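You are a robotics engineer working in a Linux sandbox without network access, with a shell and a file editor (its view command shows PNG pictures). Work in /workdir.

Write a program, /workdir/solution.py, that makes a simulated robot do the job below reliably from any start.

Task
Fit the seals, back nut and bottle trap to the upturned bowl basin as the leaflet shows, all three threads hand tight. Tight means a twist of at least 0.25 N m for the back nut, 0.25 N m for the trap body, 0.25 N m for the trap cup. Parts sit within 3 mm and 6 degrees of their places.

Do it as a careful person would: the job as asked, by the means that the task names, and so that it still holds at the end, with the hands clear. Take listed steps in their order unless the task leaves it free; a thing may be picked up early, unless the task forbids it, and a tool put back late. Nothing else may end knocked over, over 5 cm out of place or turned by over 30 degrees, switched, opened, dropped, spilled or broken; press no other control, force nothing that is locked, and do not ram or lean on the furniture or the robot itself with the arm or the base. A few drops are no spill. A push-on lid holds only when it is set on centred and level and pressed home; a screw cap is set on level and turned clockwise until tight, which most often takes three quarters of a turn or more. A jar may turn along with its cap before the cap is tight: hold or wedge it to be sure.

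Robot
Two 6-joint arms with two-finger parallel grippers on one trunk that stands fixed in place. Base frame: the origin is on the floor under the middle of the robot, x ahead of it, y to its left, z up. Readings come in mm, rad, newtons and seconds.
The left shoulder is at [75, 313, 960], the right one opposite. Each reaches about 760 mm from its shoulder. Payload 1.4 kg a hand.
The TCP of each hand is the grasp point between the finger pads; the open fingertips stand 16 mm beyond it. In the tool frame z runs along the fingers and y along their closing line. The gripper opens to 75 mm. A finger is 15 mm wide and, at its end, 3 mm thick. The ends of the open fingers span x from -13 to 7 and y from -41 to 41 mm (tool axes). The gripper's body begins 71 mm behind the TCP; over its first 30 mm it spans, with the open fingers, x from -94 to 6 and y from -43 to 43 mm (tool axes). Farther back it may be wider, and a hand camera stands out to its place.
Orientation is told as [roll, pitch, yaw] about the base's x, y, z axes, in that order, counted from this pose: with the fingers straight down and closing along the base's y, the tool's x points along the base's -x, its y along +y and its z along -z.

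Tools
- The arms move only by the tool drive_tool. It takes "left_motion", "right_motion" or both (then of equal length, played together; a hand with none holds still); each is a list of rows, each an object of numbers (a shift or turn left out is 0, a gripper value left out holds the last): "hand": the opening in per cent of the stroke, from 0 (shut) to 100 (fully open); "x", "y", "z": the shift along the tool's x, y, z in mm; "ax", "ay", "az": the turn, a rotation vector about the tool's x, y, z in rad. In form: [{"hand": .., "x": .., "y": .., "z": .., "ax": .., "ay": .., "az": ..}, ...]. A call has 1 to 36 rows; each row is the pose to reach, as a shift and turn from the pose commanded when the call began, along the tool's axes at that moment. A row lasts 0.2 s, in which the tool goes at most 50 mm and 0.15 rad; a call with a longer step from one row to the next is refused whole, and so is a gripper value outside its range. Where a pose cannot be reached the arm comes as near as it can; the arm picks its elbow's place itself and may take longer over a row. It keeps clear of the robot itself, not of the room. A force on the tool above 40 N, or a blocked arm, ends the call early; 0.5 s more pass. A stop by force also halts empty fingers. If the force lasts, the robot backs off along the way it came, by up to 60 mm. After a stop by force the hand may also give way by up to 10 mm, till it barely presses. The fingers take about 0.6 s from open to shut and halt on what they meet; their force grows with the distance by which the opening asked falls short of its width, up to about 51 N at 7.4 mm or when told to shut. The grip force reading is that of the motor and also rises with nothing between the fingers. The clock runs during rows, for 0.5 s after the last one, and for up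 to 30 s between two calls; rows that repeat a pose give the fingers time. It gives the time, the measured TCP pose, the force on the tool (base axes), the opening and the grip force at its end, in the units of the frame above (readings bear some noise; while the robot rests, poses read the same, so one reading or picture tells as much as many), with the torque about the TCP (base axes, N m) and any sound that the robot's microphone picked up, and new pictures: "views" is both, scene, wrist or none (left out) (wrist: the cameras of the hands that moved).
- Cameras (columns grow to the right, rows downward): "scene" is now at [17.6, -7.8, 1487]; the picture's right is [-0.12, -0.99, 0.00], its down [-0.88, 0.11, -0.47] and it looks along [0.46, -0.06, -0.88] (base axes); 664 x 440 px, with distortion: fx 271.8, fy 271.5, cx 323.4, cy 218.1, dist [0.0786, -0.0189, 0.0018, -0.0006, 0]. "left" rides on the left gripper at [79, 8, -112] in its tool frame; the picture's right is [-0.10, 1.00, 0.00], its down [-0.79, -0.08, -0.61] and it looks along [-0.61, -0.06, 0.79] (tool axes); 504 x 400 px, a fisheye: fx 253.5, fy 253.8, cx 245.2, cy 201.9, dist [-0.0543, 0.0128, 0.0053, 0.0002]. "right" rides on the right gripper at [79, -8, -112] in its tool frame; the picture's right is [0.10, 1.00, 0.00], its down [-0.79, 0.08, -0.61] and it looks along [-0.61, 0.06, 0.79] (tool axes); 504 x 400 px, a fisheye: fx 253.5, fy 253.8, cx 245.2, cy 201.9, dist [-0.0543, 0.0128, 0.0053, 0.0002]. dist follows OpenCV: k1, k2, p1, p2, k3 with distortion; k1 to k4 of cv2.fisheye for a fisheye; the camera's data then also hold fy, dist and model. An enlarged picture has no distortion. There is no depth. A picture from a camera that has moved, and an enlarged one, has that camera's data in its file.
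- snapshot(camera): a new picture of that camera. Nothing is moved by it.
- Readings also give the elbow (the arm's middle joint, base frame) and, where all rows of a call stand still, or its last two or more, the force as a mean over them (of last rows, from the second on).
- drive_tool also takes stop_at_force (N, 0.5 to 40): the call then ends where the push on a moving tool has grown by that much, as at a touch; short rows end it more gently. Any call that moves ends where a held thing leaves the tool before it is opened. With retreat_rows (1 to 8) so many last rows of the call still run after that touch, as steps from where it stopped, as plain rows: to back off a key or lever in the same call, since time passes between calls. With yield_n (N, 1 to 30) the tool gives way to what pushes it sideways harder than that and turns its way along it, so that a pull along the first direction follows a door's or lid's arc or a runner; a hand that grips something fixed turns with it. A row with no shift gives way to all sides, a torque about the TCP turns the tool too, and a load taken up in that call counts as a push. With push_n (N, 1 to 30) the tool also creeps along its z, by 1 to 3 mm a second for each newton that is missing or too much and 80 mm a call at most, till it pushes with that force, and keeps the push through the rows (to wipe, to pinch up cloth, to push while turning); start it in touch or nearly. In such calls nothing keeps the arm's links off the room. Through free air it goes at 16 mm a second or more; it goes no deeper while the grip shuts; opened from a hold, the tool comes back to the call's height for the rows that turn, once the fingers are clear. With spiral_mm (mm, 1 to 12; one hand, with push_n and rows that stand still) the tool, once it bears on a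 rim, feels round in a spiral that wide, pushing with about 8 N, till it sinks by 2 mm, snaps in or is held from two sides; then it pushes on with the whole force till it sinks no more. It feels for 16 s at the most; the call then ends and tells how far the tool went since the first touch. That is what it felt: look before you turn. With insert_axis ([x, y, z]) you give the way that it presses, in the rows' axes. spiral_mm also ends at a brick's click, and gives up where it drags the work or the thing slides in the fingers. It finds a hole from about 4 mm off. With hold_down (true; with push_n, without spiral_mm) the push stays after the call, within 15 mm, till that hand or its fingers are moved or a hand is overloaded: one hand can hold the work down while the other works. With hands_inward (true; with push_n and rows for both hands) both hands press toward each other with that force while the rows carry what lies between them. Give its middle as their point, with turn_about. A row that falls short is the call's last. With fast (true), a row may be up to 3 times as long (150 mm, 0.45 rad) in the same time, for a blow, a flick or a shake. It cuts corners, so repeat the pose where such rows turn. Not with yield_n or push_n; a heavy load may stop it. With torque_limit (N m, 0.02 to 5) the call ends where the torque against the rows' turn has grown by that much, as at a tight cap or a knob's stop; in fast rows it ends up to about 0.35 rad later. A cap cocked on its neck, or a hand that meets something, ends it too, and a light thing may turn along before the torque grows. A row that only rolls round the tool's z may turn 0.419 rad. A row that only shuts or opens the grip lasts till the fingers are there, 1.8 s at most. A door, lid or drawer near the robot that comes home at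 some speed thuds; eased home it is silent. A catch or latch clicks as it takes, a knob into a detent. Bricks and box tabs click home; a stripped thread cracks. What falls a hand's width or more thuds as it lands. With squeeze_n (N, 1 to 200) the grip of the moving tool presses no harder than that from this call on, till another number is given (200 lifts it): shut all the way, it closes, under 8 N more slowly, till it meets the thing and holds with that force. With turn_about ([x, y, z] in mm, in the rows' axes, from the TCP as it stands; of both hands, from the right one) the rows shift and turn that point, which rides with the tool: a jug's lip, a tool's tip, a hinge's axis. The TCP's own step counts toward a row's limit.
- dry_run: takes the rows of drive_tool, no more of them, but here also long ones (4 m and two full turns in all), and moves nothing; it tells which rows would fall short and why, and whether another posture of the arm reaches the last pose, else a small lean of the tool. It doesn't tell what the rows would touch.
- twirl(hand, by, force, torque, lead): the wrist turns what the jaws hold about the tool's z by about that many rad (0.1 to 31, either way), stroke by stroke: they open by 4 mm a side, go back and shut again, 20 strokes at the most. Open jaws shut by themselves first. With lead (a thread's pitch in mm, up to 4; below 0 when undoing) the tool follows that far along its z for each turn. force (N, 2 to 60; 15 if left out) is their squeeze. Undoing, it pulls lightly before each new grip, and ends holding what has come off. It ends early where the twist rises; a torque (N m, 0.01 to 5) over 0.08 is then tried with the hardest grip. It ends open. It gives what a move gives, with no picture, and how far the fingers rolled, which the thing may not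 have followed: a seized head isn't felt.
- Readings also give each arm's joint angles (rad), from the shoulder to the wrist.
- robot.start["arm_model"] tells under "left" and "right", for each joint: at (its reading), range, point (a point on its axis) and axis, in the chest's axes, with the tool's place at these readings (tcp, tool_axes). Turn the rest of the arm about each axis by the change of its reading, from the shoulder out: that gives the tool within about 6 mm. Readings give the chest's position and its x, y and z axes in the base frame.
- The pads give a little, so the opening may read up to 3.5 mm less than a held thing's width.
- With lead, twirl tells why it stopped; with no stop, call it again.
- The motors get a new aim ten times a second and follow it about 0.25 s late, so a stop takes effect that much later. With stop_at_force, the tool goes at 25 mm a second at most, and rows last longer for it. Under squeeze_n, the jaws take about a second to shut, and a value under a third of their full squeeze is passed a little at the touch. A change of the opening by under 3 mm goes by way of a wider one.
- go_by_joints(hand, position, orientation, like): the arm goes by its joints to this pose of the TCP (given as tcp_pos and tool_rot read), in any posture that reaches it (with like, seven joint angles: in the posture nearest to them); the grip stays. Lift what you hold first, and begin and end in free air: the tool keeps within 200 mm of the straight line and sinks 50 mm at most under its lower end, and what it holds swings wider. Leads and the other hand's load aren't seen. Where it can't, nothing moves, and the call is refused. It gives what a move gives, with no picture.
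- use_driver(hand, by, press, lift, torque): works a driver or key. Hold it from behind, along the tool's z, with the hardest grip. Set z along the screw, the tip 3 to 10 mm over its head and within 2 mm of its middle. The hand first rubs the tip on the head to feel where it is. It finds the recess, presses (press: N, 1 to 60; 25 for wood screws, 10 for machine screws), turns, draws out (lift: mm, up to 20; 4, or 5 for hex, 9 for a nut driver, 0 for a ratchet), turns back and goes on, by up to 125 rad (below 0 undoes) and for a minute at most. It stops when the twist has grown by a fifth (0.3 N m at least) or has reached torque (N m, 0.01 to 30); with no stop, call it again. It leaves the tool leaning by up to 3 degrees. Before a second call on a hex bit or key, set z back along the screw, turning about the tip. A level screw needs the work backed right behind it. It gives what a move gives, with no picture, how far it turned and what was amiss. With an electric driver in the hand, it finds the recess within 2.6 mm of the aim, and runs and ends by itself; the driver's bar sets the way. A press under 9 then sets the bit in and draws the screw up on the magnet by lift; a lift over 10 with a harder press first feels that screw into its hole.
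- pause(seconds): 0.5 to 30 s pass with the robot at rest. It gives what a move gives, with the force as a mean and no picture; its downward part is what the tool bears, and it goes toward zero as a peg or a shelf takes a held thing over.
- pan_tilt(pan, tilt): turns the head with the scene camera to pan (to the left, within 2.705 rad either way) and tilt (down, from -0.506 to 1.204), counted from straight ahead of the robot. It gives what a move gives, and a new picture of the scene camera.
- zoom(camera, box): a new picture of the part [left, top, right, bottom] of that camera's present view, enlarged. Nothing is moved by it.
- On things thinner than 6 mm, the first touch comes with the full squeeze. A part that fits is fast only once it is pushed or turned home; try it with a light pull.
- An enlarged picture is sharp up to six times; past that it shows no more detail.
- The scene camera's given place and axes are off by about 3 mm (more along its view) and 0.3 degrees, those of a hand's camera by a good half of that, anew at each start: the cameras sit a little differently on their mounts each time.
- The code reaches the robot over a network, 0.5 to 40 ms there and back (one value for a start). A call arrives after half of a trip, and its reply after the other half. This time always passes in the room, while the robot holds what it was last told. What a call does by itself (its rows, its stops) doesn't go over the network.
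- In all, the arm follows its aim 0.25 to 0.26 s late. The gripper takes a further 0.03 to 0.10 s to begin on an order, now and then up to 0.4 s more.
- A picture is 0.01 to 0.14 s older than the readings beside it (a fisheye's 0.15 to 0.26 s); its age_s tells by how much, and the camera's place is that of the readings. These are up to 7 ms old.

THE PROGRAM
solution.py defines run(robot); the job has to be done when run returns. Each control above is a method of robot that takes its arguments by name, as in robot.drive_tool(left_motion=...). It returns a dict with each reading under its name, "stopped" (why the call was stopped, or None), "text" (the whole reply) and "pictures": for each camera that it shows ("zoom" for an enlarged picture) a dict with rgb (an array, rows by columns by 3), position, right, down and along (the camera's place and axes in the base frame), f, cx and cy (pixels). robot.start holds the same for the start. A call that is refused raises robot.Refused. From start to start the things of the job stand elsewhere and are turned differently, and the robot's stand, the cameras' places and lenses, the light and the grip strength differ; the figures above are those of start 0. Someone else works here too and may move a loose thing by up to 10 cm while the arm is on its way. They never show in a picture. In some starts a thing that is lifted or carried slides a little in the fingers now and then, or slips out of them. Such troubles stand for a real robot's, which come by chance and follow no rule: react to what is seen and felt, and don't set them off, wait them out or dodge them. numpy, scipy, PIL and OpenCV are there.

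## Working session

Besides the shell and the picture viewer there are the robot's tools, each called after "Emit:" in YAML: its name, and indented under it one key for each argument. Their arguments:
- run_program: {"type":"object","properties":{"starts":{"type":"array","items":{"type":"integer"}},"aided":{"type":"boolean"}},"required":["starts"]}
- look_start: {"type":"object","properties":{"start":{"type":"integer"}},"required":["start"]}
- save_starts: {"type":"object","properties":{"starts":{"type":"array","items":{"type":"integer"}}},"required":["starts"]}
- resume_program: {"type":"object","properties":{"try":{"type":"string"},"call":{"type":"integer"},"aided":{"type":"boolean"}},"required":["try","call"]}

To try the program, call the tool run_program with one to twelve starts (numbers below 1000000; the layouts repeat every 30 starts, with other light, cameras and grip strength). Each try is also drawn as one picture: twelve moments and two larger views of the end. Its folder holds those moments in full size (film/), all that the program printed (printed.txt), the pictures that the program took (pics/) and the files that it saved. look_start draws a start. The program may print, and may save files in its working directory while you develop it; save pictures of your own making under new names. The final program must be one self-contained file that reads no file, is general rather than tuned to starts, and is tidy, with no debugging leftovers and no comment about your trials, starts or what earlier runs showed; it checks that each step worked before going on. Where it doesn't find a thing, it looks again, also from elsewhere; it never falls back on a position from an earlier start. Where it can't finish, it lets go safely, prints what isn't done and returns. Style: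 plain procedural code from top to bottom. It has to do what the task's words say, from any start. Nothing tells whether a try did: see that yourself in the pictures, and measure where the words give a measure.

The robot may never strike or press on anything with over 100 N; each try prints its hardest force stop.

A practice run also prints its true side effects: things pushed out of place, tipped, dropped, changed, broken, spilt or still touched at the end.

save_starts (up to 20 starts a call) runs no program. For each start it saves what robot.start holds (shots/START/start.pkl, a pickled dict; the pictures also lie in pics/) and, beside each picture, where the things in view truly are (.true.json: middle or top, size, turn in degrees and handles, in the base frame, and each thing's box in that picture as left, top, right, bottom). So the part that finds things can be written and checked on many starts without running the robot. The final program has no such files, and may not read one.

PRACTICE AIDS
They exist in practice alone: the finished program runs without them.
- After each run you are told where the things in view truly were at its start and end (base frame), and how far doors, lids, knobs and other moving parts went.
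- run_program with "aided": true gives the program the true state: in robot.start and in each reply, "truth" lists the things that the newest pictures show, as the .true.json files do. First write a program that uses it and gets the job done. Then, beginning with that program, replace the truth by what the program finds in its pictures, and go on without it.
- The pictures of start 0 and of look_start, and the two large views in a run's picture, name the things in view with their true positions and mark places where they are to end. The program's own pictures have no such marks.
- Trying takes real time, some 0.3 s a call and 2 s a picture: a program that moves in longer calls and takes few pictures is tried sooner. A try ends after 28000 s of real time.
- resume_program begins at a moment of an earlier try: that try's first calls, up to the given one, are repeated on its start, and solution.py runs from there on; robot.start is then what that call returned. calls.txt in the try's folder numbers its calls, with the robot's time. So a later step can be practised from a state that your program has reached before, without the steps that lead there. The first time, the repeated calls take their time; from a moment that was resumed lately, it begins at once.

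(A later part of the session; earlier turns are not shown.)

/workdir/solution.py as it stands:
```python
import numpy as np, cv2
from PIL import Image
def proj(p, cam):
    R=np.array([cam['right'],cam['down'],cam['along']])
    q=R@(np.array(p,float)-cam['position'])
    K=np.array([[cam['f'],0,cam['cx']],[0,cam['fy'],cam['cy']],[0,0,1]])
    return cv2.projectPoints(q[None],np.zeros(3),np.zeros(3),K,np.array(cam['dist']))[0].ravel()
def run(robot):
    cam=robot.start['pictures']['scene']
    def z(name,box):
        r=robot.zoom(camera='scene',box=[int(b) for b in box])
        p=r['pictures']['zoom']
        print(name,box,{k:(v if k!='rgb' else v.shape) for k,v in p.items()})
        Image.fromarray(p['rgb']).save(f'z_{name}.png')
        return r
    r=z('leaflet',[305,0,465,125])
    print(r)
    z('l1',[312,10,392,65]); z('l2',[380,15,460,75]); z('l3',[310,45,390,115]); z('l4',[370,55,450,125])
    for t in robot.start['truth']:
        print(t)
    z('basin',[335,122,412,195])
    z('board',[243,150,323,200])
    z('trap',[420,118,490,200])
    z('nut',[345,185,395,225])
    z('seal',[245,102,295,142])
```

Emit:
run_program:
  starts: [1]
  aided: true

```text
start 1: the program ran to its end; ended at 3 s after 10 calls; force stops 0; side effects: none; picture: runs/003_start1/film.png
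truly, at the start (base frame, mm): thick seal middle [693.0, 251.0, 729.0], turned 141.0 degrees; slip washer middle [438.0, 249.0, 742.0], turned -80.0 degrees; stepped washer middle [451.0, 175.0, 745.0], turned -80.0 degrees; dip tube middle [648.0, -455.0, 756.0], turned -11.0 degrees; cup seal middle [464.0, 102.0, 742.0], turned -80.0 degrees; back nut middle [355.0, -138.0, 731.0], turned -86.0 degrees; trap body middle [461.0, -448.0, 758.0], turned 115.0 degrees; trap cup middle [578.0, -390.0, 751.0], turned -117.0 degrees; washer board middle [451.0, 175.0, 732.0], turned -80.0 degrees
truly, at the end (base frame, mm): thick seal middle [693.0, 251.0, 729.0], turned 141.0 degrees; slip washer middle [438.0, 249.0, 742.0], turned -80.0 degrees; stepped washer middle [451.0, 175.0, 745.0], turned -80.0 degrees; dip tube middle [648.0, -455.0, 756.0], turned -11.0 degrees; cup seal middle [464.0, 102.0, 742.0], turned -80.0 degrees; back nut middle [355.0, -138.0, 731.0], turned -86.0 degrees; trap body middle [461.0, -448.0, 758.0], turned 115.0 degrees; trap cup middle [578.0, -390.0, 751.0], turned -117.0 degrees; washer board middle [451.0, 175.0, 732.0], turned -80.0 degrees
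: [438.0, 249.0, 742.0], 'size': [57.0, 57.0, 4.0], 'yaw': -80.0, 'tilt': 0, 'foot_top_z': [740.0, 744.0]}
{'name': 'stepped washer', 'centre': [451.0, 175.0, 745.0], 'size': [41.0, 41.0, 11.0], 'yaw': -80.0, 'tilt': 0, 'foot_top_z': [740.0, 751.0]}
{'name': 'dip tube', 'centre': [648.0, -455.0, 756.0], 'size': [29.0, 29.0, 62.0], 'yaw': -11.0, 'tilt': 0, 'foot_top_z': [725.0, 787.0]}
{'name': 'cup seal', 'centre': [464.0, 102.0, 742.0], 'size': [55.0, 55.0, 4.0], 'yaw': -80.0, 'tilt': 0, 'foot_top_z': [740.0, 744.0]}
{'name': 'back nut', 'centre': [355.0, -138.0, 731.0], 'size': [51.0, 59.0, 12.0], 'yaw': -86.0, 'tilt': 0, 'foot_top_z': [725.0, 737.0]}
{'name': 'trap body', 'centre': [461.0, -448.0, 758.0], 'size': [55.0, 68.0, 66.0], 'yaw': 115.0, 'tilt': 0, 'foot_top_z': [725.0, 791.0]}
{'name': 'trap cup', 'centre': [578.0, -390.0, 751.0], 'size': [57.0, 57.0, 53.0], 'yaw': -117.0, 'tilt': 0, 'foot_top_z': [725.0, 778.0]}
{'name': 'washer board', 'centre': [451.0, 175.0, 732.0], 'size': [234.0, 80.0, 15.0], 'yaw': -80.0, 'tilt': 0, 'foot_top_z': [725.0, 740.0]}
basin [335, 122, 412, 195] {'position': array([   9.9,    3. , 1480.2]), 'right': array([ 0.0536, -0.9986,  0.    ]), 'down': array([-0.9307, -0.05  , -0.3624]), 'along': array([ 0.3618,  0.0194, -0.932 ]), 'f': 1453.3, 'cx': 29.4, 'cy': 580.4, 'age_s': 0.023, 'rgb': (441, 664, 3)}
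board [243, 150, 323, 200] {'position': array([   9.9,    3. , 1480.2]), 'right': array([ 0.0536, -0.9986,  0.    ]), 'down': array([-0.9307, -0.05  , -0.3624]), 'along': array([ 0.3618,  0.0194, -0.932 ]), 'f': 1997.3, 'cx': 667.1, 'cy': 579.5, 'age_s': 0.037, 'rgb': (441, 664, 3)}
trap [420, 118, 490, 200] {'position': array([   9.9,    3. , 1480.2]), 'right': array([ 0.0536, -0.9986,  0.    ]), 'down': array([-0.9307, -0.05  , -0.3624]), 'along': array([ 0.3618,  0.0194, -0.932 ]), 'f': 1306.1, 'cx': -369.9, 'cy': 537.6, 'age_s': 0.028, 'rgb': (441, 664, 3)}
nut [345, 185, 395, 225] {'position': array([   9.9,    3. , 1480.2]), 'right': array([ 0.0536, -0.9986,  0.    ]), 'down': array([-0.9307, -0.05  , -0.3624]), 'along': array([ 0.3618,  0.0194, -0.932 ]), 'f': 2624.9, 'cx': -178.4, 'cy': 364.3, 'age_s': 0.042, 'rgb': (441, 664, 3)}
seal [245, 102, 295, 142] {'position': array([   9.9,    3. , 1480.2]), 'right': array([ 0.0536, -0.9986,  0.    ]), 'down': array([-0.9307, -0.05  , -0.3624]), 'along': array([ 0.3618,  0.0194, -0.932 ]), 'f': 2676.2, 'cx': 922.0, 'cy': 1284.4, 'age_s': 0.019, 'rgb': (441, 664, 3)}
```

```bash
cd /workdir; ls -R runs/003_start1; head -c 3000 runs/003_start1/printed.txt; cat runs/003_start1/calls.txt; cd runs/003_start1; python3 -c "
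from PIL import Image
import glob
def sheet(names,out,c=2):
    im=Image.new('RGB',(664*c,441*((len(names)+c-1)//c)))
    for i,n in enumerate(names):
        f=glob.glob(f'**/z_{n}.png',recursive=True)[0]
        im.paste(Image.open(f),(664*(i%c),441*(i//c)))
    im.save('/workdir/pics/'+out)
sheet(['l1','l2','l3','l4'],'leaf.png')
sheet(['leaflet','basin','board','trap','nut','seal'],'parts.png')
"
```

```text
runs/003_start1:
calls.txt
film
film.png
pics
printed.txt
solution.py
z_basin.png
z_board.png
z_l1.png
z_l2.png
z_l3.png
z_l4.png
z_leaflet.png
z_nut.png
z_seal.png
z_trap.png

runs/003_start1/film:
00_0s.png
01_0s.png
02_0s.png
03_0s.png
04_0s.png
05_0s.png
06_3s.png
07_3s.png
08_3s.png
09_3s.png
10_3s.png
11_3s.png

runs/003_start1/pics:
000_left.json
000_left.png
000_right.json
000_right.png
000_scene.json
000_scene.png
001_zoom.json
001_zoom.png
002_zoom.json
002_zoom.png
003_zoom.json
003_zoom.png
004_zoom.json
004_zoom.png
005_zoom.json
005_zoom.png
006_zoom.json
006_zoom.png
007_zoom.json
007_zoom.png
008_zoom.json
008_zoom.png
009_zoom.json
009_zoom.png
010_zoom.json
010_zoom.png
leaflet [305, 0, 465, 125] {'position': array([   9.9,    3. , 1480.2]), 'right': array([ 0.0536, -0.9986,  0.    ]), 'down': array([-0.9307, -0.0499, -0.3624]), 'along': array([ 0.3618,  0.0194, -0.932 ]), 'f': 887.5, 'cx': 110.0, 'cy': 777.5, 'age_s': 0.033, 'rgb': (441, 664, 3)}
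{'stopped': None, 'text': '3.72 times; it has an f, cx and cy of its own', '3.72 times; it has an f, cx and cy of its own': '', 'truth': [{'name': 'thick seal', 'centre': [693.0, 251.0, 729.0], 'size': [57.0, 57.0, 9.0], 'yaw': 141.0, 'tilt': 0, 'foot_top_z': [725.0, 734.0]}, {'name': 'slip washer', 'centre': [438.0, 249.0, 742.0], 'size': [57.0, 57.0, 4.0], 'yaw': -80.0, 'tilt': 0, 'foot_top_z': [740.0, 744.0]}, {'name': 'stepped washer', 'centre': [451.0, 175.0, 745.0], 'size': [41.0, 41.0, 11.0], 'yaw': -80.0, 'tilt': 0, 'foot_top_z': [740.0, 751.0]}, {'name': 'dip tube', 'centre': [648.0, -455.0, 756.0], 'size': [29.0, 29.0, 62.0], 'yaw': -11.0, 'tilt': 0, 'foot_top_z': [725.0, 787.0]}, {'name': 'cup seal', 'centre': [464.0, 102.0, 742.0], 'size': [55.0, 55.0, 4.0], 'yaw': -80.0, 'tilt': 0, 'foot_top_z': [740.0, 744.0]}, {'name': 'back nut', 'centre': [355.0, -138.0, 731.0], 'size': [51.0, 59.0, 12.0], 'yaw': -86.0, 'tilt': 0, 'foot_top_z': [725.0, 737.0]}, {'name': 'trap body', 'centre': [461.0, -448.0, 758.0], 'size': [55.0, 68.0, 66.0], 'yaw': 115.0, 'tilt': 0, 'foot_top_z': [725.0, 791.0]}, {'name': 'trap cup', 'centre': [578.0, -390.0, 751.0], 'size': [57.0, 57.0, 53.0], 'yaw': -117.0, 'tilt': 0, 'foot_top_z': [725.0, 778.0]}, {'name': 'washer board', 'centre': [451.0, 175.0, 732.0], 'size': [234.0, 80.0, 15.0], 'yaw': -80.0, 'tilt': 0, 'foot_top_z': [725.0, 740.0]}], 'pictures': {'zoom': {'position': array([   9.9,    3. , 1480.2]), 'right': array([ 0.0536, -0.9986,  0.    ]), 'down': array([-0.9307, -0.0499, -0.3624]), 'along': array([ 0.3618,  0.0194, -0.932 ]), 'f': 887.5, 'cx': 110.0, 'cy': 777.5, 'age_s': 0.033, 'rgb': array([[[166, 166, 151],
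        [166, 167, 152],
        [166, 166, 151],
        ...,
        [151, 149, 137],
        [151, 149, 138],
        [150, 149, 137]],

       [[165, 164, 149],
        [166, 165, 150],
        [167, 165, 151],
        ...,
        [151, 149, 136],
        [151, 149, 136],
        [149, 148, 135]],

       [[167, 165, 151],
        [167, 164, 151],
        [167, 164, 151],
        ...,
        [151, 149, 135],
        [151, 150, 136],
        [150, 148, 134]],

       ...,

       [[119, 129, 109],
        [119, 130, 110],
        [118, 131, 110],
        ...,
        [103, 113,  94],
        [103, 113,  95],
        [101, 112,  94]],

       [[119, 130, 110],
        [119, 130, 109],
        [118, 131, 109],
        ...,
        [104, 114,  96],
        [103, 113,  94],
        [102, 113,  95]],

       [[120, 131, 111],
        [118, 130, 110],
        [118, 131, 109],
        ...,
        [104, 113,  95],
        [104, 113,  95],
        [104, 113,  95]]], shape=(441, 664, 3), dtype=uint8)}}}
l1 [312, 10, 391 0.1 s zoom
2 0.3 s zoom
3 0.6 s zoom
4 0.8 s zoom
5 1.1 s zoom
6 1.4 s zoom
7 1.7 s zoom
8 2.0 s zoom
9 2.2 s zoom
10 2.6 s zoom
```

View /workdir/pics/leaf.png

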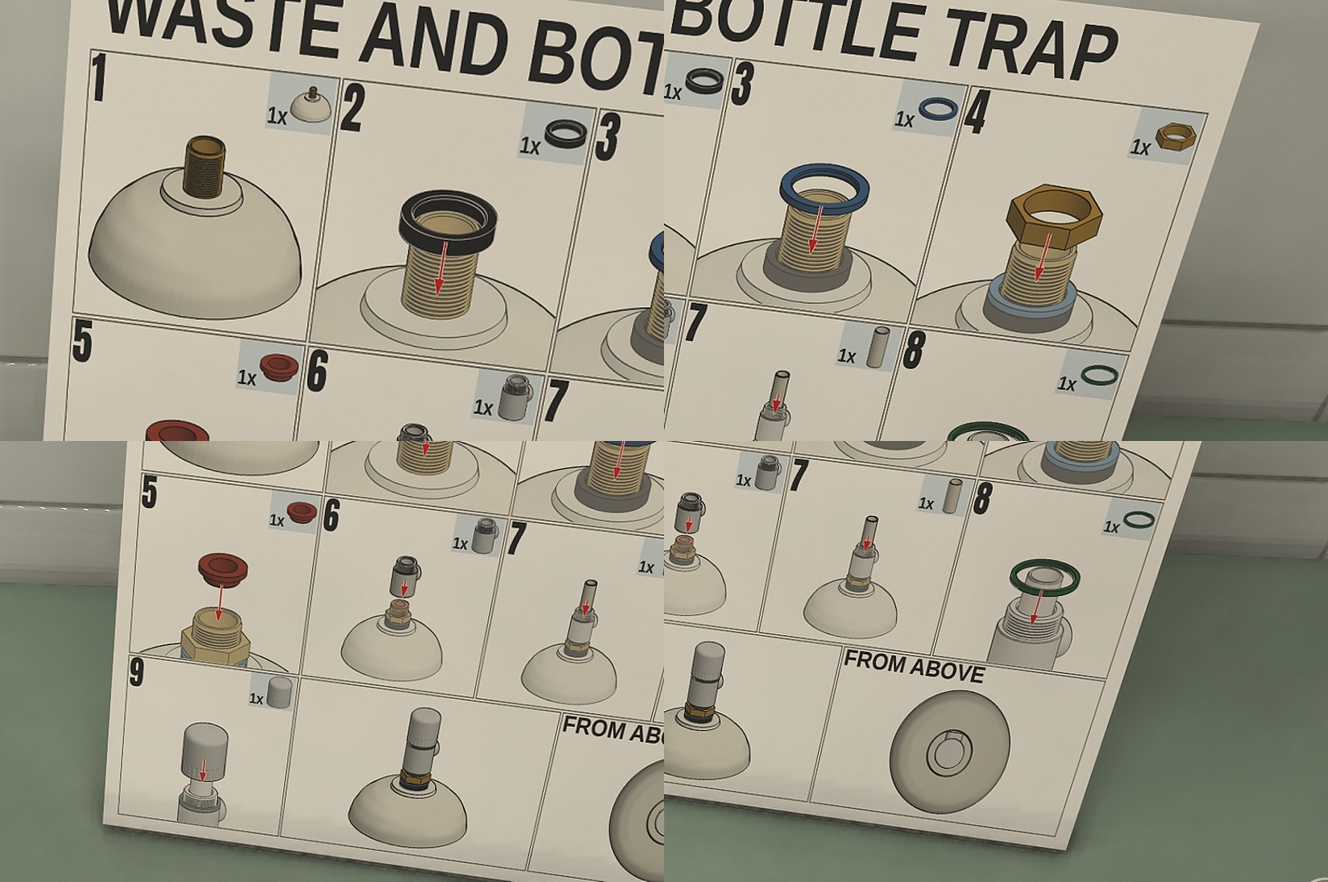

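View /workdir/pics/parts.png

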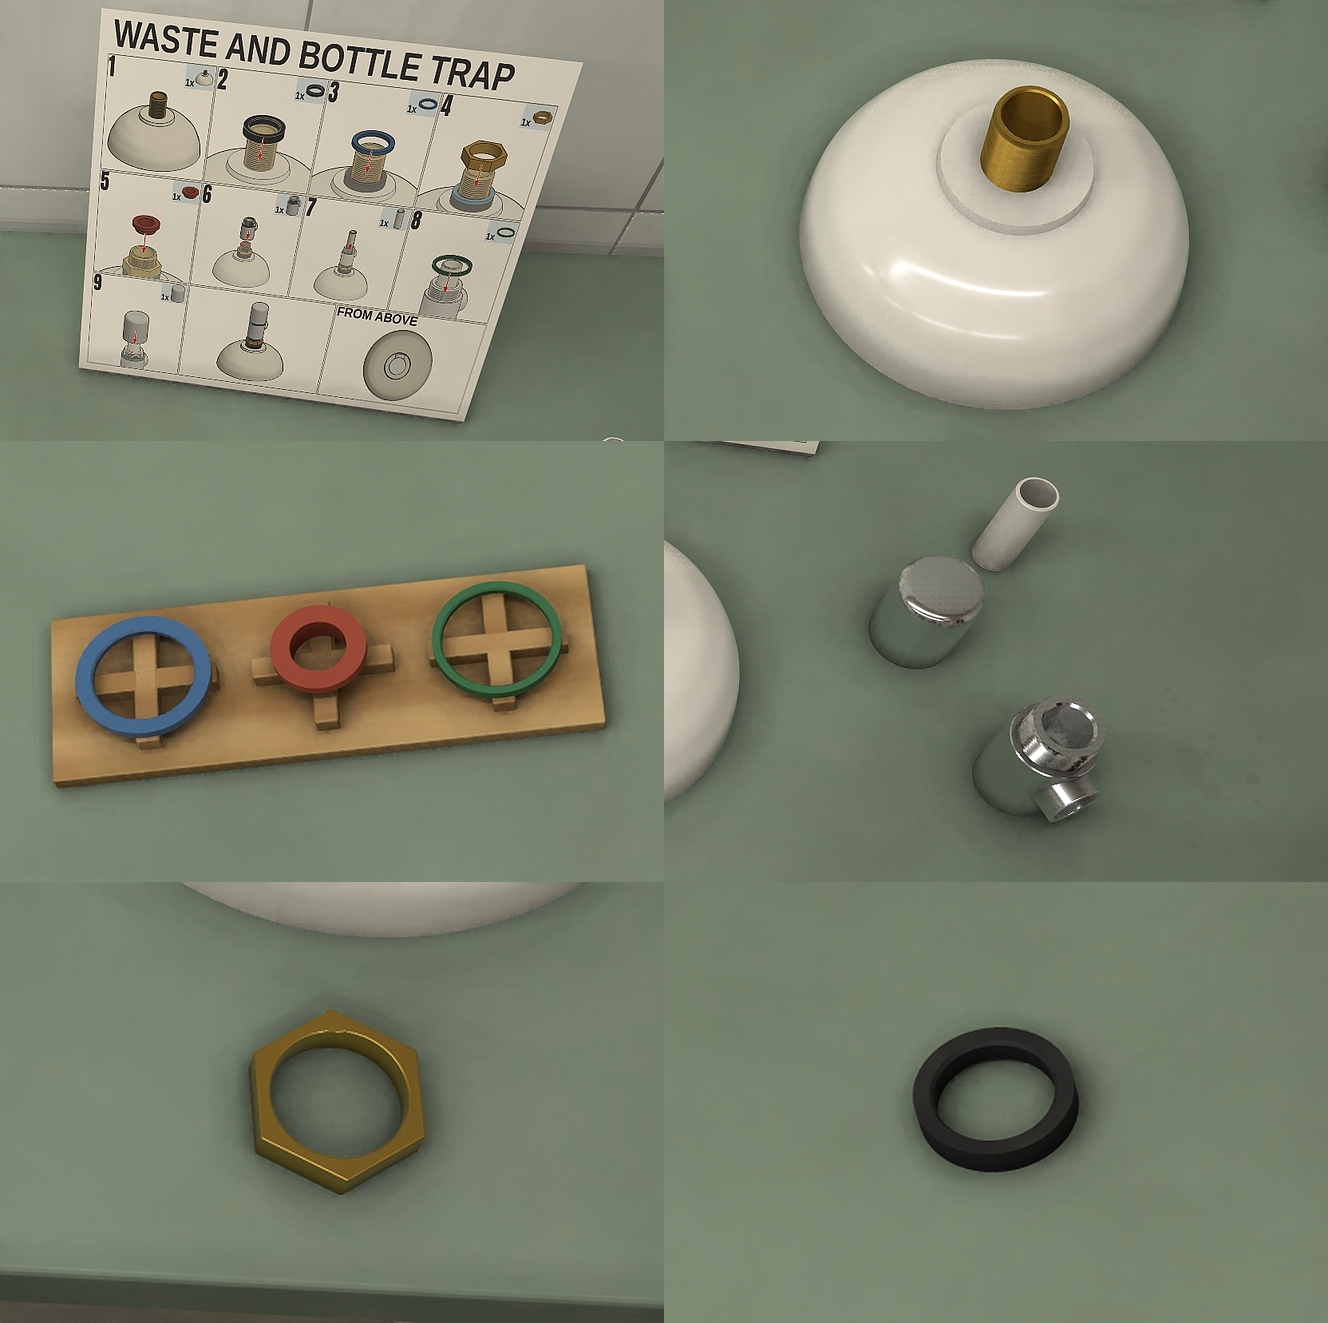

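```bash
mkdir -p /workdir/dev; cd /workdir/dev; cat > kin0.py <<'EOF'
import pickle, numpy as np
from scipy.spatial.transform import Rotation as Rot
np.set_printoptions(precision=2,suppress=True,linewidth=160)
def fk(m,q):
    R=np.eye(3);t=np.zeros(3);pts=[];axs=[]
    for a,p,at,qq in zip(m['axis'],m['point'],m['at'],q):
        a=np.array(a,float);p=np.array(p,float)
        pts.append(R@p+t);axs.append(R@a)
        if np.linalg.norm(a)==0: continue
        r=Rot.from_rotvec(a/np.linalg.norm(a)*(qq-at)).as_matrix()
        t=R@(p-r@p)+t;R=R@r
    return R@np.array(m['tcp'])+t,R@np.array(m['tool_axes']).T,np.array(pts),np.array(axs)
for s in [0,1,7]:
  st=pickle.load(open(f'../shots/{s}/start.pkl','rb'))
  for h in ['left','right']:
    m=st['arm_model'][h]
    p,R,pts,axs=fk(m,[0,0,0,np.pi/2,np.pi/2,np.pi/2,0])
    print(s,h,p,R.ravel());
    if s==0: print(np.c_[pts,axs])
    else: print(pts[[1,3,4,5,6]].ravel())
EOF
python3 kin0.py
```

```text
0 left [281.02 300.01  83.68] [-1. -0. -0. -0.  1. -0. -0. -0. -1.]
[[ 60.   300.   -40.9    0.     0.    -1.  ]
 [ 79.98 300.01  -0.    -0.     1.     0.  ]
 [ 79.98 300.01  -0.     0.     0.     0.  ]
 [ 80.01 299.97 263.99  -0.     1.     0.  ]
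 [325.01 300.   323.99  -0.     1.     0.  ]
 [364.49 300.08 250.05   1.     0.     0.  ]
 [325.02 300.06 214.68   0.     0.     1.  ]]
0 right [ 281.04 -299.96   83.75] [-1.  0.  0.  0.  1.  0. -0.  0. -1.]
[[  60.   -300.    -40.9     0.      0.      1.  ]
 [  80.02 -299.94    0.      0.      1.      0.  ]
 [  80.02 -299.94    0.      0.      0.      0.  ]
 [  79.98 -300.03  263.94    0.      1.     -0.  ]
 [ 324.98 -299.92  323.98    0.      1.     -0.  ]
 [ 364.49 -300.01  250.04   -1.      0.     -0.  ]
 [ 325.   -299.98  214.67    0.      0.     -1.  ]]
1 left [280.97 300.03  83.75] [-1. -0. -0. -0.  1. -0.  0. -0. -1.]
[ 79.98 299.96   0.    80.03 299.99 263.97 325.03 299.94 324.01 364.52 299.97 249.97 324.99 299.98 214.7 ]
1 right [ 281.09 -299.96   83.73] [-1. -0.  0. -0.  1.  0. -0.  0. -1.]
[  79.94 -299.98    0.     80.01 -299.96  264.01  324.98 -300.01  324.    364.51 -299.99  250.03  325.02 -300.02  214.69]
7 left [281.03 300.1   83.64] [-1.  0. -0. -0.  1.  0.  0.  0. -1.]
[ 79.99 300.03   0.    80.02 299.94 264.02 324.97 299.99 323.93 364.53 300.07 249.97 324.98 300.04 214.63]
7 right [ 280.95 -300.04   83.71] [-1. -0. -0.  0.  1. -0.  0. -0. -1.]
[  80.01 -299.93    0.     79.98 -299.97  263.95  325.03 -299.99  323.98  364.49 -299.94  249.98  324.98 -299.99  214.67]
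```

```bash
cd /workdir/dev; cat > kin.py <<'EOF'
import numpy as np, math
BASE={'left':np.array([60.,300.,960.]),'right':np.array([60.,-300.,960.])}
LO=np.array([-2.583,-1.536,0.035,-1.536,0.035,-2.059]);HI=np.array([3.019,2.059,3.054,1.536,3.107,2.059])
L1=264.;L2=math.hypot(245,60);A2=math.atan2(60,245)
def rz(a): c,s=math.cos(a),math.sin(a); return np.array([[c,-s,0],[s,c,0],[0,0,1.]])
def ry(a): c,s=math.cos(a),math.sin(a); return np.array([[c,0,s],[0,1,0],[-s,0,c]])
def rx(a): c,s=math.cos(a),math.sin(a); return np.array([[1,0,0],[0,c,-s],[0,s,c]])
D=np.diag([-1.,1,-1])
def toolR(az,tilt): return rz(az)@ry(-tilt)@D
def ik(hand,p,R):
    """joints in right-arm sign convention; reach margin"""
    w=p-44.*R[:,0]-166.3*R[:,2]-BASE[hand]
    q1=math.atan2(w[1],w[0]); r=math.hypot(w[0],w[1])
    M=rz(-q1)@R@D   # = ry(a) rx(b) rz(c)
    b=-math.asin(np.clip(M[1,2],-1,1)); a=math.atan2(M[0,2],M[2,2]); c=math.atan2(M[1,0],M[1,1])
    x=r+74*math.sin(a)-20; z=w[2]+74*math.cos(a)
    d=math.hypot(x,z)
    marg=L1+L2-d
    d=min(d,L1+L2-1e-6); d=max(d,13)
    inner=math.acos((L1*L1+L2*L2-d*d)/(2*L1*L2))
    el=math.atan2(z,x)+math.acos((L1*L1+d*d-L2*L2)/(2*L1*d))
    q2=math.pi/2-el; q3=inner-A2
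    q4=a-q2+q3
    return np.array([q1,q2,q3,q4,math.pi/2-b,-c]),marg
if __name__=='__main__':
    import pickle
    from scipy.spatial.transform import Rotation as Rot
    np.set_printoptions(precision=3,suppress=True,linewidth=160)
    for s in [0,5]:
      st=pickle.load(open(f'../shots/{s}/start.pkl','rb'))
      for h in ['left','right']:
        R=Rot.from_euler('xyz',st[h+'_tool_rot']).as_matrix()@D
        print(ik(h,np.array(st[h+'_tcp_pos']),R),st[h+'_joint angles'])
EOF
python3 kin.py
```

```text
(array([0.721, 0.073, 1.443, 1.367, 1.56 , 0.714]), 131.26732400331173) [-0.721, 0.073, 0.0, 1.7, 1.367, 1.581, -0.714]
(array([0.75 , 0.253, 1.594, 1.332, 1.578, 0.743]), 106.36593597602086) [0.75, 0.253, 0.0, 1.548, 1.332, 1.578, 0.742]
(array([-0.528,  0.246,  1.579,  1.329,  1.584, -0.521]), 108.6583217013428) [0.527, 0.246, 0.0, 1.562, 1.33, 1.557, 0.522]
(array([0.567, 0.309, 1.662, 1.349, 1.561, 0.555]), 95.93657924614809) [0.567, 0.311, 0.0, 1.478, 1.349, 1.56, 0.555]
```

```bash
cd /workdir/dev; sed -i 's/q3=inner-A2$/q3=inner-A2/; s/return np.array(\[q1,q2,q3,q4,math.pi\/2-b,-c\]),marg/return np.array([q1,q2,math.pi-q3,q4,math.pi\/2-b,-c]),marg/' kin.py; cat > reach.py <<'EOF'
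from kin import *
import json,pickle
def truth(s):
    d={}
    for c in ['scene','left','right']:
        for t in json.load(open(f'../shots/{s}/pics/000_{c}.true.json'))['things']: d[t['name']]=np.array(t['centre'])
    return d
def ok(h,p,az,t,m=8):
    q,marg=ik(h,np.array(p,float),toolR(az,t))
    return marg>m and (q>LO+0.03).all() and (q<HI-0.03).all()
def mintilt(h,p):
    for t in range(0,90,2):
        for tt in (t,-t):
          if any(ok(h,p,math.radians(a),math.radians(tt)) for a in range(-180,180,10)): return tt
    return 99
if __name__=='__main__':
  B={1:(535,-150),2:(585,-200),9:(535,-200),13:(585,0),19:(535,-150),27:(535,-50)}
  for s in range(30):
    d=truth(s); b=d.get('bowl basin',None); b=B[s] if b is None else b[:2]
    o=f'{s:2d} basin {int(b[0])},{int(b[1]):4d} L850:{mintilt("left",[*b,850]):3d} R850:{mintilt("right",[*b,850]):3d} R990:{mintilt("right",[*b,990]):3d} |'
    for n,z in [('thick seal',740),('slip washer',750),('back nut',740),('stepped washer',750),('cup seal',750),('trap body',760),('dip tube',770),('trap cup',765)]:
        p=[*d[n][:2],z]; o+=f' {n[:2]+n.split()[1][0]} {mintilt("left",p):3d}/{mintilt("right",p):3d}'
    print(o)
EOF
python3 reach.py
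```

```text
 0 basin 535, -50 L850:-28 R850: -4 R990:-28 | ths   0/ 99 slw   0/ 68 ban  26/ 99 stw   0/ 44 cus   0/ 28 trb  34/  0 dit  60/  0 trc  99/  0
 1 basin 535,-150 L850: 44 R850:  0 R990:-16 | ths  38/ 99 slw   0/ 46 ban   0/  0 stw   0/ 32 cus   0/ 22 trb  99/  0 dit  99/ 30 trc  99/  0
 2 basin 585,-200 L850: 66 R850: -2 R990:-28 | ths   0/ 58 slw   0/ 34 ban  30/ 34 stw   0/ -4 cus   0/  0 trb  99/  0 dit  99/  0 trc  99/ 58
 3 basin 535,-100 L850: 36 R850:  0 R990:-20 | ths   0/ 40 slw   0/ 52 ban  30/ 50 stw   0/ 36 cus   0/-16 trb  99/ -2 dit  99/  0 trc  58/  0
 4 basin 535,-100 L850: 36 R850:  0 R990:-20 | ths  -8/ 99 slw   0/ 40 ban  28/ 62 stw   0/ 34 cus   0/ 30 trb  99/  0 dit  74/  0 trc  56/  0
 5 basin 535,-100 L850: 36 R850:  0 R990:-20 | ths  28/ 60 slw   0/ 80 ban  38/ 99 stw   0/ 46 cus   0/ 28 trb  99/  0 dit  99/  0 trc  54/  0
 6 basin 585,-150 L850: 54 R850:-12 R990:-30 | ths  32/ 66 slw   0/ 38 ban   0/ 66 stw   0/ 24 cus   0/  0 trb  99/  0 dit  78/  0 trc  99/ 34
 7 basin 535, -50 L850:-28 R850: -4 R990:-28 | ths  32/ 99 slw   0/ 72 ban   0/ 32 stw   0/ 48 cus   0/ 34 trb  82/  0 dit  38/  0 trc  99/  0
 8 basin 585,-100 L850: 46 R850:-16 R990: 36 | ths  46/ 99 slw   0/ 99 ban   0/ 40 stw   0/ 72 cus   0/ 46 trb  99/  0 dit  99/  0 trc  99/-12
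 9 basin 535,-200 L850: 54 R850:  0 R990:-12 | ths   0/-14 slw   0/ 34 ban  28/ 48 stw   0/-14 cus   0/  0 trb  28/  0 dit  99/  0 trc  99/ -2
10 basin 535,-150 L850: 44 R850:  0 R990:-16 | ths   0/ 72 slw   0/-14 ban  40/ 66 stw   0/  0 cus   0/  0 trb  99/  0 dit  99/-18 trc  99/ 26
11 basin 535,-200 L850: 54 R850:  0 R990:-12 | ths   0/ 99 slw   0/ -8 ban  34/ 99 stw   0/  0 cus   0/  0 trb  99/  0 dit  99/  0 trc  99/-12
12 basin 535,-100 L850: 36 R850:  0 R990:-20 | ths   0/  0 slw   0/ 76 ban   0/ 22 stw   0/ 50 cus   0/ 36 trb  99/  0 dit  66/  0 trc  99/  0
13 basin 585,   0 L850: 34 R850: 34 R990: 44 | ths   0/ 99 slw -12/ 99 ban  54/ 99 stw   0/ 99 cus   0/ 58 trb  70/  0 dit  28/  0 trc  99/ 40
14 basin 585,-150 L850: 54 R850:-12 R990:-30 | ths   0/ 99 slw   0/ 58 ban  44/ 99 stw   0/ 40 cus   0/-20 trb  99/  0 dit  99/ 34 trc  99/  0
15 basin 535, -50 L850:-28 R850: -4 R990:-28 | ths  34/ 99 slw   0/ 62 ban   0/ 44 stw   0/ 42 cus   0/ 26 trb  99/  0 dit  56/  0 trc  70/  0
16 basin 535,-100 L850: 36 R850:  0 R990:-20 | ths   0/ 54 slw   0/ 99 ban  46/ 99 stw   0/ 66 cus   0/ 52 trb  68/  0 dit  70/  0 trc -16/  0
17 basin 535, -50 L850:-28 R850: -4 R990:-28 | ths  58/ 99 slw   0/ 99 ban   0/ 68 stw   0/ 50 cus   0/ 32 trb  99/  0 dit  72/  0 trc  99/  0
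18 basin 535,   0 L850:-14 R850:-14 R990: 36 | ths   0/-12 slw   0/ 99 ban -14/ 99 stw   0/ 70 cus   0/ 48 trb  34/  0 dit  40/  0 trc  99/  0
19 basin 535,-150 L850: 44 R850:  0 R990:-16 | ths  36/ 99 slw   0/ 50 ban   0/  0 stw   0/ 34 cus   0/-12 trb  99/  0 dit  99/ 28 trc  99/ 26
20 basin 535, -50 L850:-28 R850: -4 R990:-28 | ths  38/ 99 slw   0/ 56 ban  26/ 99 stw   0/ 40 cus   0/ 28 trb  99/  0 dit  44/  0 trc  70/  0
21 basin 535,-100 L850: 36 R850:  0 R990:-20 | ths  -6/ 68 slw   0/ 60 ban   0/  0 stw   0/ 44 cus   0/ 32 trb  99/  0 dit  99/  0 trc  80/  0
22 basin 535, -50 L850:-28 R850: -4 R990:-28 | ths -12/ 64 slw   0/ 64 ban   0/ 58 stw   0/ 40 cus   0/ 24 trb  50/  0 dit  99/  0 trc  99/  0
23 basin 535,-100 L850: 36 R850:  0 R990:-20 | ths   0/ 68 slw   0/ 44 ban -22/ 99 stw   0/-24 cus   0/  0 trb  68/  0 dit  99/  0 trc  99/-12
24 basin 535,-100 L850: 36 R850:  0 R990:-20 | ths  34/ 54 slw   0/ 46 ban   0/ 42 stw   0/ 34 cus   0/-20 trb  66/  0 dit  99/ 34 trc  99/  0
25 basin 535,-200 L850: 54 R850:  0 R990:-12 | ths   0/  0 slw   0/ 28 ban  36/ 99 stw   0/ -2 cus   0/  0 trb  99/ 22 dit  99/  0 trc  99/  0
26 basin 535,-100 L850: 36 R850:  0 R990:-20 | ths  -2/ 48 slw   0/ 44 ban  -2/  0 stw   0/ 32 cus   0/-16 trb  99/  0 dit  64/  0 trc  99/  0
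27 basin 535, -50 L850:-28 R850: -4 R990:-28 | ths   0/ 99 slw   0/ 66 ban   0/ 54 stw   0/ 44 cus   0/ 26 trb  60/  0 dit  68/  0 trc  99/  0
28 basin 585,   0 L850: 34 R850: 34 R990: 44 | ths  36/ 99 slw   0/ 99 ban   0/  0 stw   0/ 99 cus   0/ 58 trb  62/  0 dit  46/  0 trc  99/ 44
29 basin 520,  25 L850: -2 R850: 24 R990: 36 | ths   0/ 30 slw   0/ 24 ban   0/  0 stw   0/  0 cus   0/  0 trb  99/ 44 dit   0/  0 trc  99/ 36
```

```bash
cd /workdir/dev; cat > base0.py <<'EOF'
import numpy as np, math, cv2, pickle, time
from scipy.spatial.transform import Rotation as Rot
np.set_printoptions(precision=1,suppress=True,linewidth=200)
def rz(a): c,s=math.cos(a),math.sin(a); return np.array([[c,-s,0],[s,c,0],[0,0,1.]])
def ry(a): c,s=math.cos(a),math.sin(a); return np.array([[c,0,s],[0,1,0],[-s,0,c]])
def rx(a): c,s=math.cos(a),math.sin(a); return np.array([[1,0,0],[0,c,-s],[0,s,c]])
D=np.diag([-1.,1,-1])
rad=math.radians
def toolR(az,tilt): return rz(az)@ry(-tilt)@D
def rv(R): return Rot.from_matrix(R).as_rotvec()
def vr(v): return Rot.from_rotvec(v).as_matrix()
LOG=[]
class Rec:
    def __init__(s,robot): s.r=robot; s.start=robot.start; s.Refused=robot.Refused; s.tag=None; LOG.append(('start',{},robot.start,None))
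    def __getattr__(s,n):
        f=getattr(s.r,n)
        def g(**k):
            t=time.time()
            r=f(**k); LOG.append((n,k,r,dict(tag=s.tag,cmd={h:(CMD[h][0].copy(),CMD[h][1].copy()) for h in CMD},wall=time.time()-t))); return r
        return g
def dump(): pickle.dump(LOG,open('log.pkl','wb'))
CMD={}
def pose(r,h): return np.array(r[h+'_tcp_pos']),Rot.from_euler('xyz',r[h+'_tool_rot']).as_matrix()@D
def goj(robot,h,p,R):
    CMD[h]=(np.array(p,float),R)
    return robot.go_by_joints(hand=h,position=[float(x) for x in p],orientation=[float(x) for x in Rot.from_matrix(R@D).as_euler('xyz')])
def move(robot,h,p,R,step=30,astep=0.12,grip=None,hold=1,**kw):
    p0,R0=CMD[h]; p=np.array(p,float)
    d=R0.T@(p-p0); w=rv(R0.T@R)
    n=max(1,int(np.ceil(max(np.linalg.norm(d)/step,np.linalg.norm(w)/astep))))
    rows=[]
    for i in list(range(1,n+1))+[n]*hold:
        row=dict(zip(['x','y','z','ax','ay','az'],[float(x) for x in np.r_[d,w]*i/n]))
        if grip is not None: row['hand']=grip
        rows.append(row)
    CMD[h]=(p,R)
    return robot.drive_tool(**{h+'_motion':rows},**kw)
def show(r,h,tag=''):
    p,R=pose(r,h); pc,Rc=CMD[h]
    print(tag,'t',r['t'],'cmd',pc,'err',p-pc,'rot err deg',np.degrees(rv(R@Rc.T)),'F',r[h+'_force'],'T',r[h+'_ft_torque'],'w',r[h+'_gripper_width'],r[h+'_finger_force'],r['stopped'])
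EOF
cat base0.py > ../solution.py; cat >> ../solution.py <<'EOF'
def run(robot):
    robot=Rec(robot)
    try: main(robot)
    finally: dump()
def main(robot):
    T={t['name']:np.array(t['centre']) for t in robot.start['truth']}
    for h in ['left','right']: CMD[h]=pose(robot.start,h)
    r=goj(robot,'right',[300,-400,900],toolR(0,0)); print(r['text']); show(r,'right')
    r=goj(robot,'left',[400,200,900],toolR(0,0)); show(r,'left')
    b=T['stepped washer']
    for az,tilt,dz in [(0,0,100),(0,0,50),(0,20,50),(0,35,50),(40,35,70),(-40,35,70),(-40,0,60),(60,0,60),(60,-25,60),(0,0,100)]:
        r=move(robot,'left',b+[0,0,dz],toolR(rad(az),rad(tilt)),views='wrist'); show(r,'left',f'{az} {tilt}')
        r=robot.zoom(camera='left',box=[130,60,380,260])
    print(r['text'])
    r=move(robot,'left',[300,400,900],toolR(0,0)); print(r['text'])
    # gripper pictures
    for az,tilt,g in [(90,60,100),(90,60,0),(0,0,100),(60,0,60)]:
        r=goj(robot,'right',[380,-50,1000],toolR(rad(az),rad(tilt))); show(r,'right')
        r=move(robot,'right',*CMD['right'],grip=g,hold=4,views='scene'); show(r,'right')
        r=robot.zoom(camera='scene',box=[270,110,480,260])
    r=robot.dry_run(right_motion=[dict(x=-500)]); print(r['text'])
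EOF
```

```text
(no output)
```

Emit:
run_program:
  starts: [1]
  aided: true

```text
start 1: the program crashed; ended at 31 s after 30 calls; force stops 0; side effects: none; picture: runs/004_start1/film.png
truly, at the start (base frame, mm): thick seal middle [693.0, 251.0, 729.0], turned 141.0 degrees; slip washer middle [438.0, 249.0, 742.0], turned -80.0 degrees; stepped washer middle [451.0, 175.0, 745.0], turned -80.0 degrees; dip tube middle [648.0, -455.0, 756.0], turned -11.0 degrees; cup seal middle [464.0, 102.0, 742.0], turned -80.0 degrees; back nut middle [355.0, -138.0, 731.0], turned -86.0 degrees; trap body middle [461.0, -448.0, 758.0], turned 115.0 degrees; trap cup middle [578.0, -390.0, 751.0], turned -117.0 degrees; washer board middle [451.0, 175.0, 732.0], turned -80.0 degrees
truly, at the end (base frame, mm): thick seal middle [693.0, 251.0, 729.0], turned 141.0 degrees; slip washer middle [438.0, 249.0, 742.0], turned -80.0 degrees; stepped washer middle [451.0, 175.0, 745.0], turned -80.0 degrees; dip tube middle [648.0, -455.0, 756.0], turned -11.0 degrees; cup seal middle [464.0, 102.0, 742.0], turned -80.0 degrees; back nut middle [355.0, -138.0, 731.0], turned -86.0 degrees; trap body middle [461.0, -448.0, 758.0], turned 115.0 degrees; trap cup middle [578.0, -390.0, 751.0], turned -117.0 degrees; bowl basin middle [535.0, -150.0, 782.0], turned -90.0 degrees; washer board middle [451.0, 175.0, 732.0], turned -80.0 degrees
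]
left_tool_rot: [0.003, -0.002, 0.012]
left_force: [5.0, 1.4, 0.7]
left_ft_torque: [0.03, 0.0, 0.07]
left_gripper_width: 75.1
left_finger_force: 0.1
left_joint angles: [-0.328, 0.171, 0.0, 1.965, 1.002, 1.574, -0.316]
left_elbow: [120.1, 321.4, 1218.3]
right_tcp_pos: [300.9, -401.1, 902.8]
right_tool_rot: [-0.004, 0.0, 0.008]
right_force: [0.7, 0.0, 1.7]
right_ft_torque: [-0.02, 0.07, 0.01]
right_gripper_width: 74.9
right_finger_force: 0.0
right_joint angles: [-0.339, 0.159, 0.0, 1.965, 1.018, 1.574, -0.347]
right_elbow: [118.3, -321.7, 1220.9]
left joints allow a turn about the tool's z of: [1.745, -2.443]
chest position: [-0.0, -0.2, 959.9]
chest axes: [[1.0, 0.0, 0.0], [0.0, 1.0, 0.0], [0.0, 0.0, 1.0]]
head pan, tilt: [0.054, 1.201]
 t 26.5 cmd [ 380.  -50. 1000.] err [ -3.8  -9.9 -21.6] rot err deg [-4.5  4.8 -3.5] F [-0.6, 1.3, -1.8] T [-0.12, 0.05, -0.1] w 74.9 0.0 None
 t 28.1 cmd [ 380.  -50. 1000.] err [ -4.2  -3.  -14.8] rot err deg [-1.7  2.8 -0.5] F [-0.5, 0.9, -2.7] T [-0.1, 0.02, -0.09] w 74.9 0.0 None
 t 28.8 cmd [ 380.  -50. 1000.] err [ -4.1  -2.9 -14.7] rot err deg [-1.7  2.7 -0.7] F [-0.7, -0.2, -2.1] T [-0.09, 0.07, -0.05] w 74.9 0.0 None
 t 30.7 cmd [ 380.  -50. 1000.] err [ -3.4  -2.4 -13.8] rot err deg [-1.5  2.3 -0.6] F [0.0, -0.8, -2.7] T [-0.07, 0.04, -0.06] w 0.4 26.2 None
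Traceback (most recent call last):
  File "solution.py", line 43, in run
    try: main(robot)
         ~~~~^^^^^^^
  File "solution.py", line 58, in main
    r=goj(robot,'right',[380,-50,1000],toolR(rad(az),rad(tilt))); show(r,'right')
  File "solution.py", line 26, in goj
    return robot.go_by_joints(hand=h,position=[float(x) for x in p],orientation=[float(x) for x in Rot.from_matrix(R@D).as_euler('xyz')])
           ~~~~~~~~~~~~~~~~~~^^^^^^^^^^^^^^^^^^^^^^^^^^^^^^^^^^^^^^^^^^^^^^^^^^^^^^^^^^^^^^^^^^^^^^^^^^^^^^^^^^^^^^^^^^^^^^^^^^^^^^^^^^^^
  File "solution.py", line 19, in g
    r=f(**k); LOG.append((n,k,r,dict(tag=s.tag,cmd={h:(CMD[h][0].copy(),CMD[h][1].copy()) for h in CMD},wall=time.time()-t))); return r
Refused: it found no way there; nothing moved
```

```bash
cd /workdir; ls runs; cat runs/*/printed.txt | tail -n 70 | cut -c1-260 | tail -n 62
```

```text
003_start1
004_start1
chest position: [-0.0, -0.2, 959.9]
chest axes: [[1.0, 0.0, 0.0], [0.0, 1.0, 0.0], [0.0, 0.0, 1.0]]
head pan, tilt: [0.054, 1.201]
 t 1.0 cmd [ 300. -400.  900.] err [-9.2 -0.1  6.4] rot err deg [0.6 2.3 2.2] F [-0.8, 0.3, 1.5] T [-0.06, 0.07, 0.08] w 74.9 0.1 None
 t 2.2 cmd [400. 200. 900.] err [-7.7  2.2  0.9] rot err deg [-0.1  1.  -3.6] F [-5.7, 1.1, -1.3] T [0.01, 0.03, -0.03] w 75.1 0.1 None
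0 0 t 3.6 cmd [451. 175. 845.] err [-2.2  5.7  4. ] rot err deg [-0.3  0.3 -0.3] F [-7.7, 3.1, -0.8] T [-0.02, 0.03, -0.05] w 75.1 0.1 None
0 0 t 4.7 cmd [451. 175. 795.] err [6.7 2.1 9.7] rot err deg [-0.6 -0.7 -0.3] F [1.3, -0.2, 2.4] T [-0.01, 0.09, -0.09] w 75.1 0.0 None
0 20 t 6.1 cmd [451. 175. 795.] err [-4.6  3.3 -8.7] rot err deg [ 0.3  2.4 -0.5] F [6.1, -1.4, -1.0] T [0.0, 0.07, -0.04] w 75.1 0.1 None
0 35 t 7.4 cmd [451. 175. 795.] err [-3.4  3.3 -8.2] rot err deg [ 0.2  2.2 -0. ] F [6.0, -0.4, -2.6] T [-0.01, 0.1, -0.03] w 75.1 0.1 None
40 35 t 9.4 cmd [451. 175. 815.] err [-0.3  1.7  2.4] rot err deg [-0.5 -0.3 -0.9] F [-4.7, 2.8, 0.2] T [-0.05, -0.01, -0.05] w 75.1 0.0 None
-40 35 t 12.6 cmd [451. 175. 815.] err [-4.3 -0.9 -6. ] rot err deg [0.4 0.5 0.9] F [-3.3, -0.8, -2.1] T [0.01, -0.06, 0.09] w 75.1 0.0 None
-40 0 t 14.5 cmd [451. 175. 805.] err [1.3 1.  4.1] rot err deg [-1.2 -1.1 -0.4] F [-7.8, 3.5, -0.3] T [-0.05, -0.05, -0.06] w 75.1 0.1 None
60 0 t 18.3 cmd [451. 175. 805.] err [-4.4 -2.5 -8.3] rot err deg [-0.   1.5 -1.6] F [6.2, -2.3, -1.0] T [-0.05, 0.06, -0.04] w 75.1 0.0 None
60 -25 t 19.8 cmd [451. 175. 805.] err [ 1.9 -0.1  2.7] rot err deg [ 1.3 -1.   0.3] F [-6.5, -0.5, 1.0] T [0.06, -0.03, 0.07] w 75.1 0.1 None
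0 0 t 22.6 cmd [451. 175. 845.] err [-1.8  0.  -7.9] rot err deg [-0.2  1.8  1.4] F [8.7, -2.2, -1.3] T [-0.05, 0.06, 0.05] w 75.1 0.0 None
1.56 times; it has an f, cx and cy of its own
t: 25.3
left_tcp_pos: [304.3, 398.2, 898.8]
left_tool_rot: [0.003, -0.002, 0.012]
left_force: [5.0, 1.4, 0.7]
left_ft_torque: [0.03, 0.0, 0.07]
left_gripper_width: 75.1
left_finger_force: 0.1
left_joint angles: [-0.328, 0.171, 0.0, 1.965, 1.002, 1.574, -0.316]
left_elbow: [120.1, 321.4, 1218.3]
right_tcp_pos: [300.9, -401.1, 902.8]
right_tool_rot: [-0.004, 0.0, 0.008]
right_force: [0.7, 0.0, 1.7]
right_ft_torque: [-0.02, 0.07, 0.01]
right_gripper_width: 74.9
right_finger_force: 0.0
right_joint angles: [-0.339, 0.159, 0.0, 1.965, 1.018, 1.574, -0.347]
right_elbow: [118.3, -321.7, 1220.9]
left joints allow a turn about the tool's z of: [1.745, -2.443]
chest position: [-0.0, -0.2, 959.9]
chest axes: [[1.0, 0.0, 0.0], [0.0, 1.0, 0.0], [0.0, 0.0, 1.0]]
head pan, tilt: [0.054, 1.201]
 t 26.5 cmd [ 380.  -50. 1000.] err [ -3.8  -9.9 -21.6] rot err deg [-4.5  4.8 -3.5] F [-0.6, 1.3, -1.8] T [-0.12, 0.05, -0.1] w 74.9 0.0 None
 t 28.1 cmd [ 380.  -50. 1000.] err [ -4.2  -3.  -14.8] rot err deg [-1.7  2.8 -0.5] F [-0.5, 0.9, -2.7] T [-0.1, 0.02, -0.09] w 74.9 0.0 None
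 t 28.8 cmd [ 380.  -50. 1000.] err [ -4.1  -2.9 -14.7] rot err deg [-1.7  2.7 -0.7] F [-0.7, -0.2, -2.1] T [-0.09, 0.07, -0.05] w 74.9 0.0 None
 t 30.7 cmd [ 380.  -50. 1000.] err [ -3.4  -2.4 -13.8] rot err deg [-1.5  2.3 -0.6] F [0.0, -0.8, -2.7] T [-0.07, 0.04, -0.06] w 0.4 26.2 None
Traceback (most recent call last):
  File "solution.py", line 43, in run
    try: main(robot)
         ~~~~^^^^^^^
  File "solution.py", line 58, in main
    r=goj(robot,'right',[380,-50,1000],toolR(rad(az),rad(tilt))); show(r,'right')
  File "solution.py", line 26, in goj
    return robot.go_by_joints(hand=h,position=[float(x) for x in p],orientation=[float(x) for x in Rot.from_matrix(R@D).as_euler('xyz')])
           ~~~~~~~~~~~~~~~~~~^^^^^^^^^^^^^^^^^^^^^^^^^^^^^^^^^^^^^^^^^^^^^^^^^^^^^^^^^^^^^^^^^^^^^^^^^^^^^^^^^^^^^^^^^^^^^^^^^^^^^^^^^^^^
  File "solution.py", line 19, in g
    r=f(**k); LOG.append((n,k,r,dict(tag=s.tag,cmd={h:(CMD[h][0].copy(),CMD[h][1].copy()) for h in CMD},wall=time.time()-t))); return r
Refused: it found no way there; nothing moved
```

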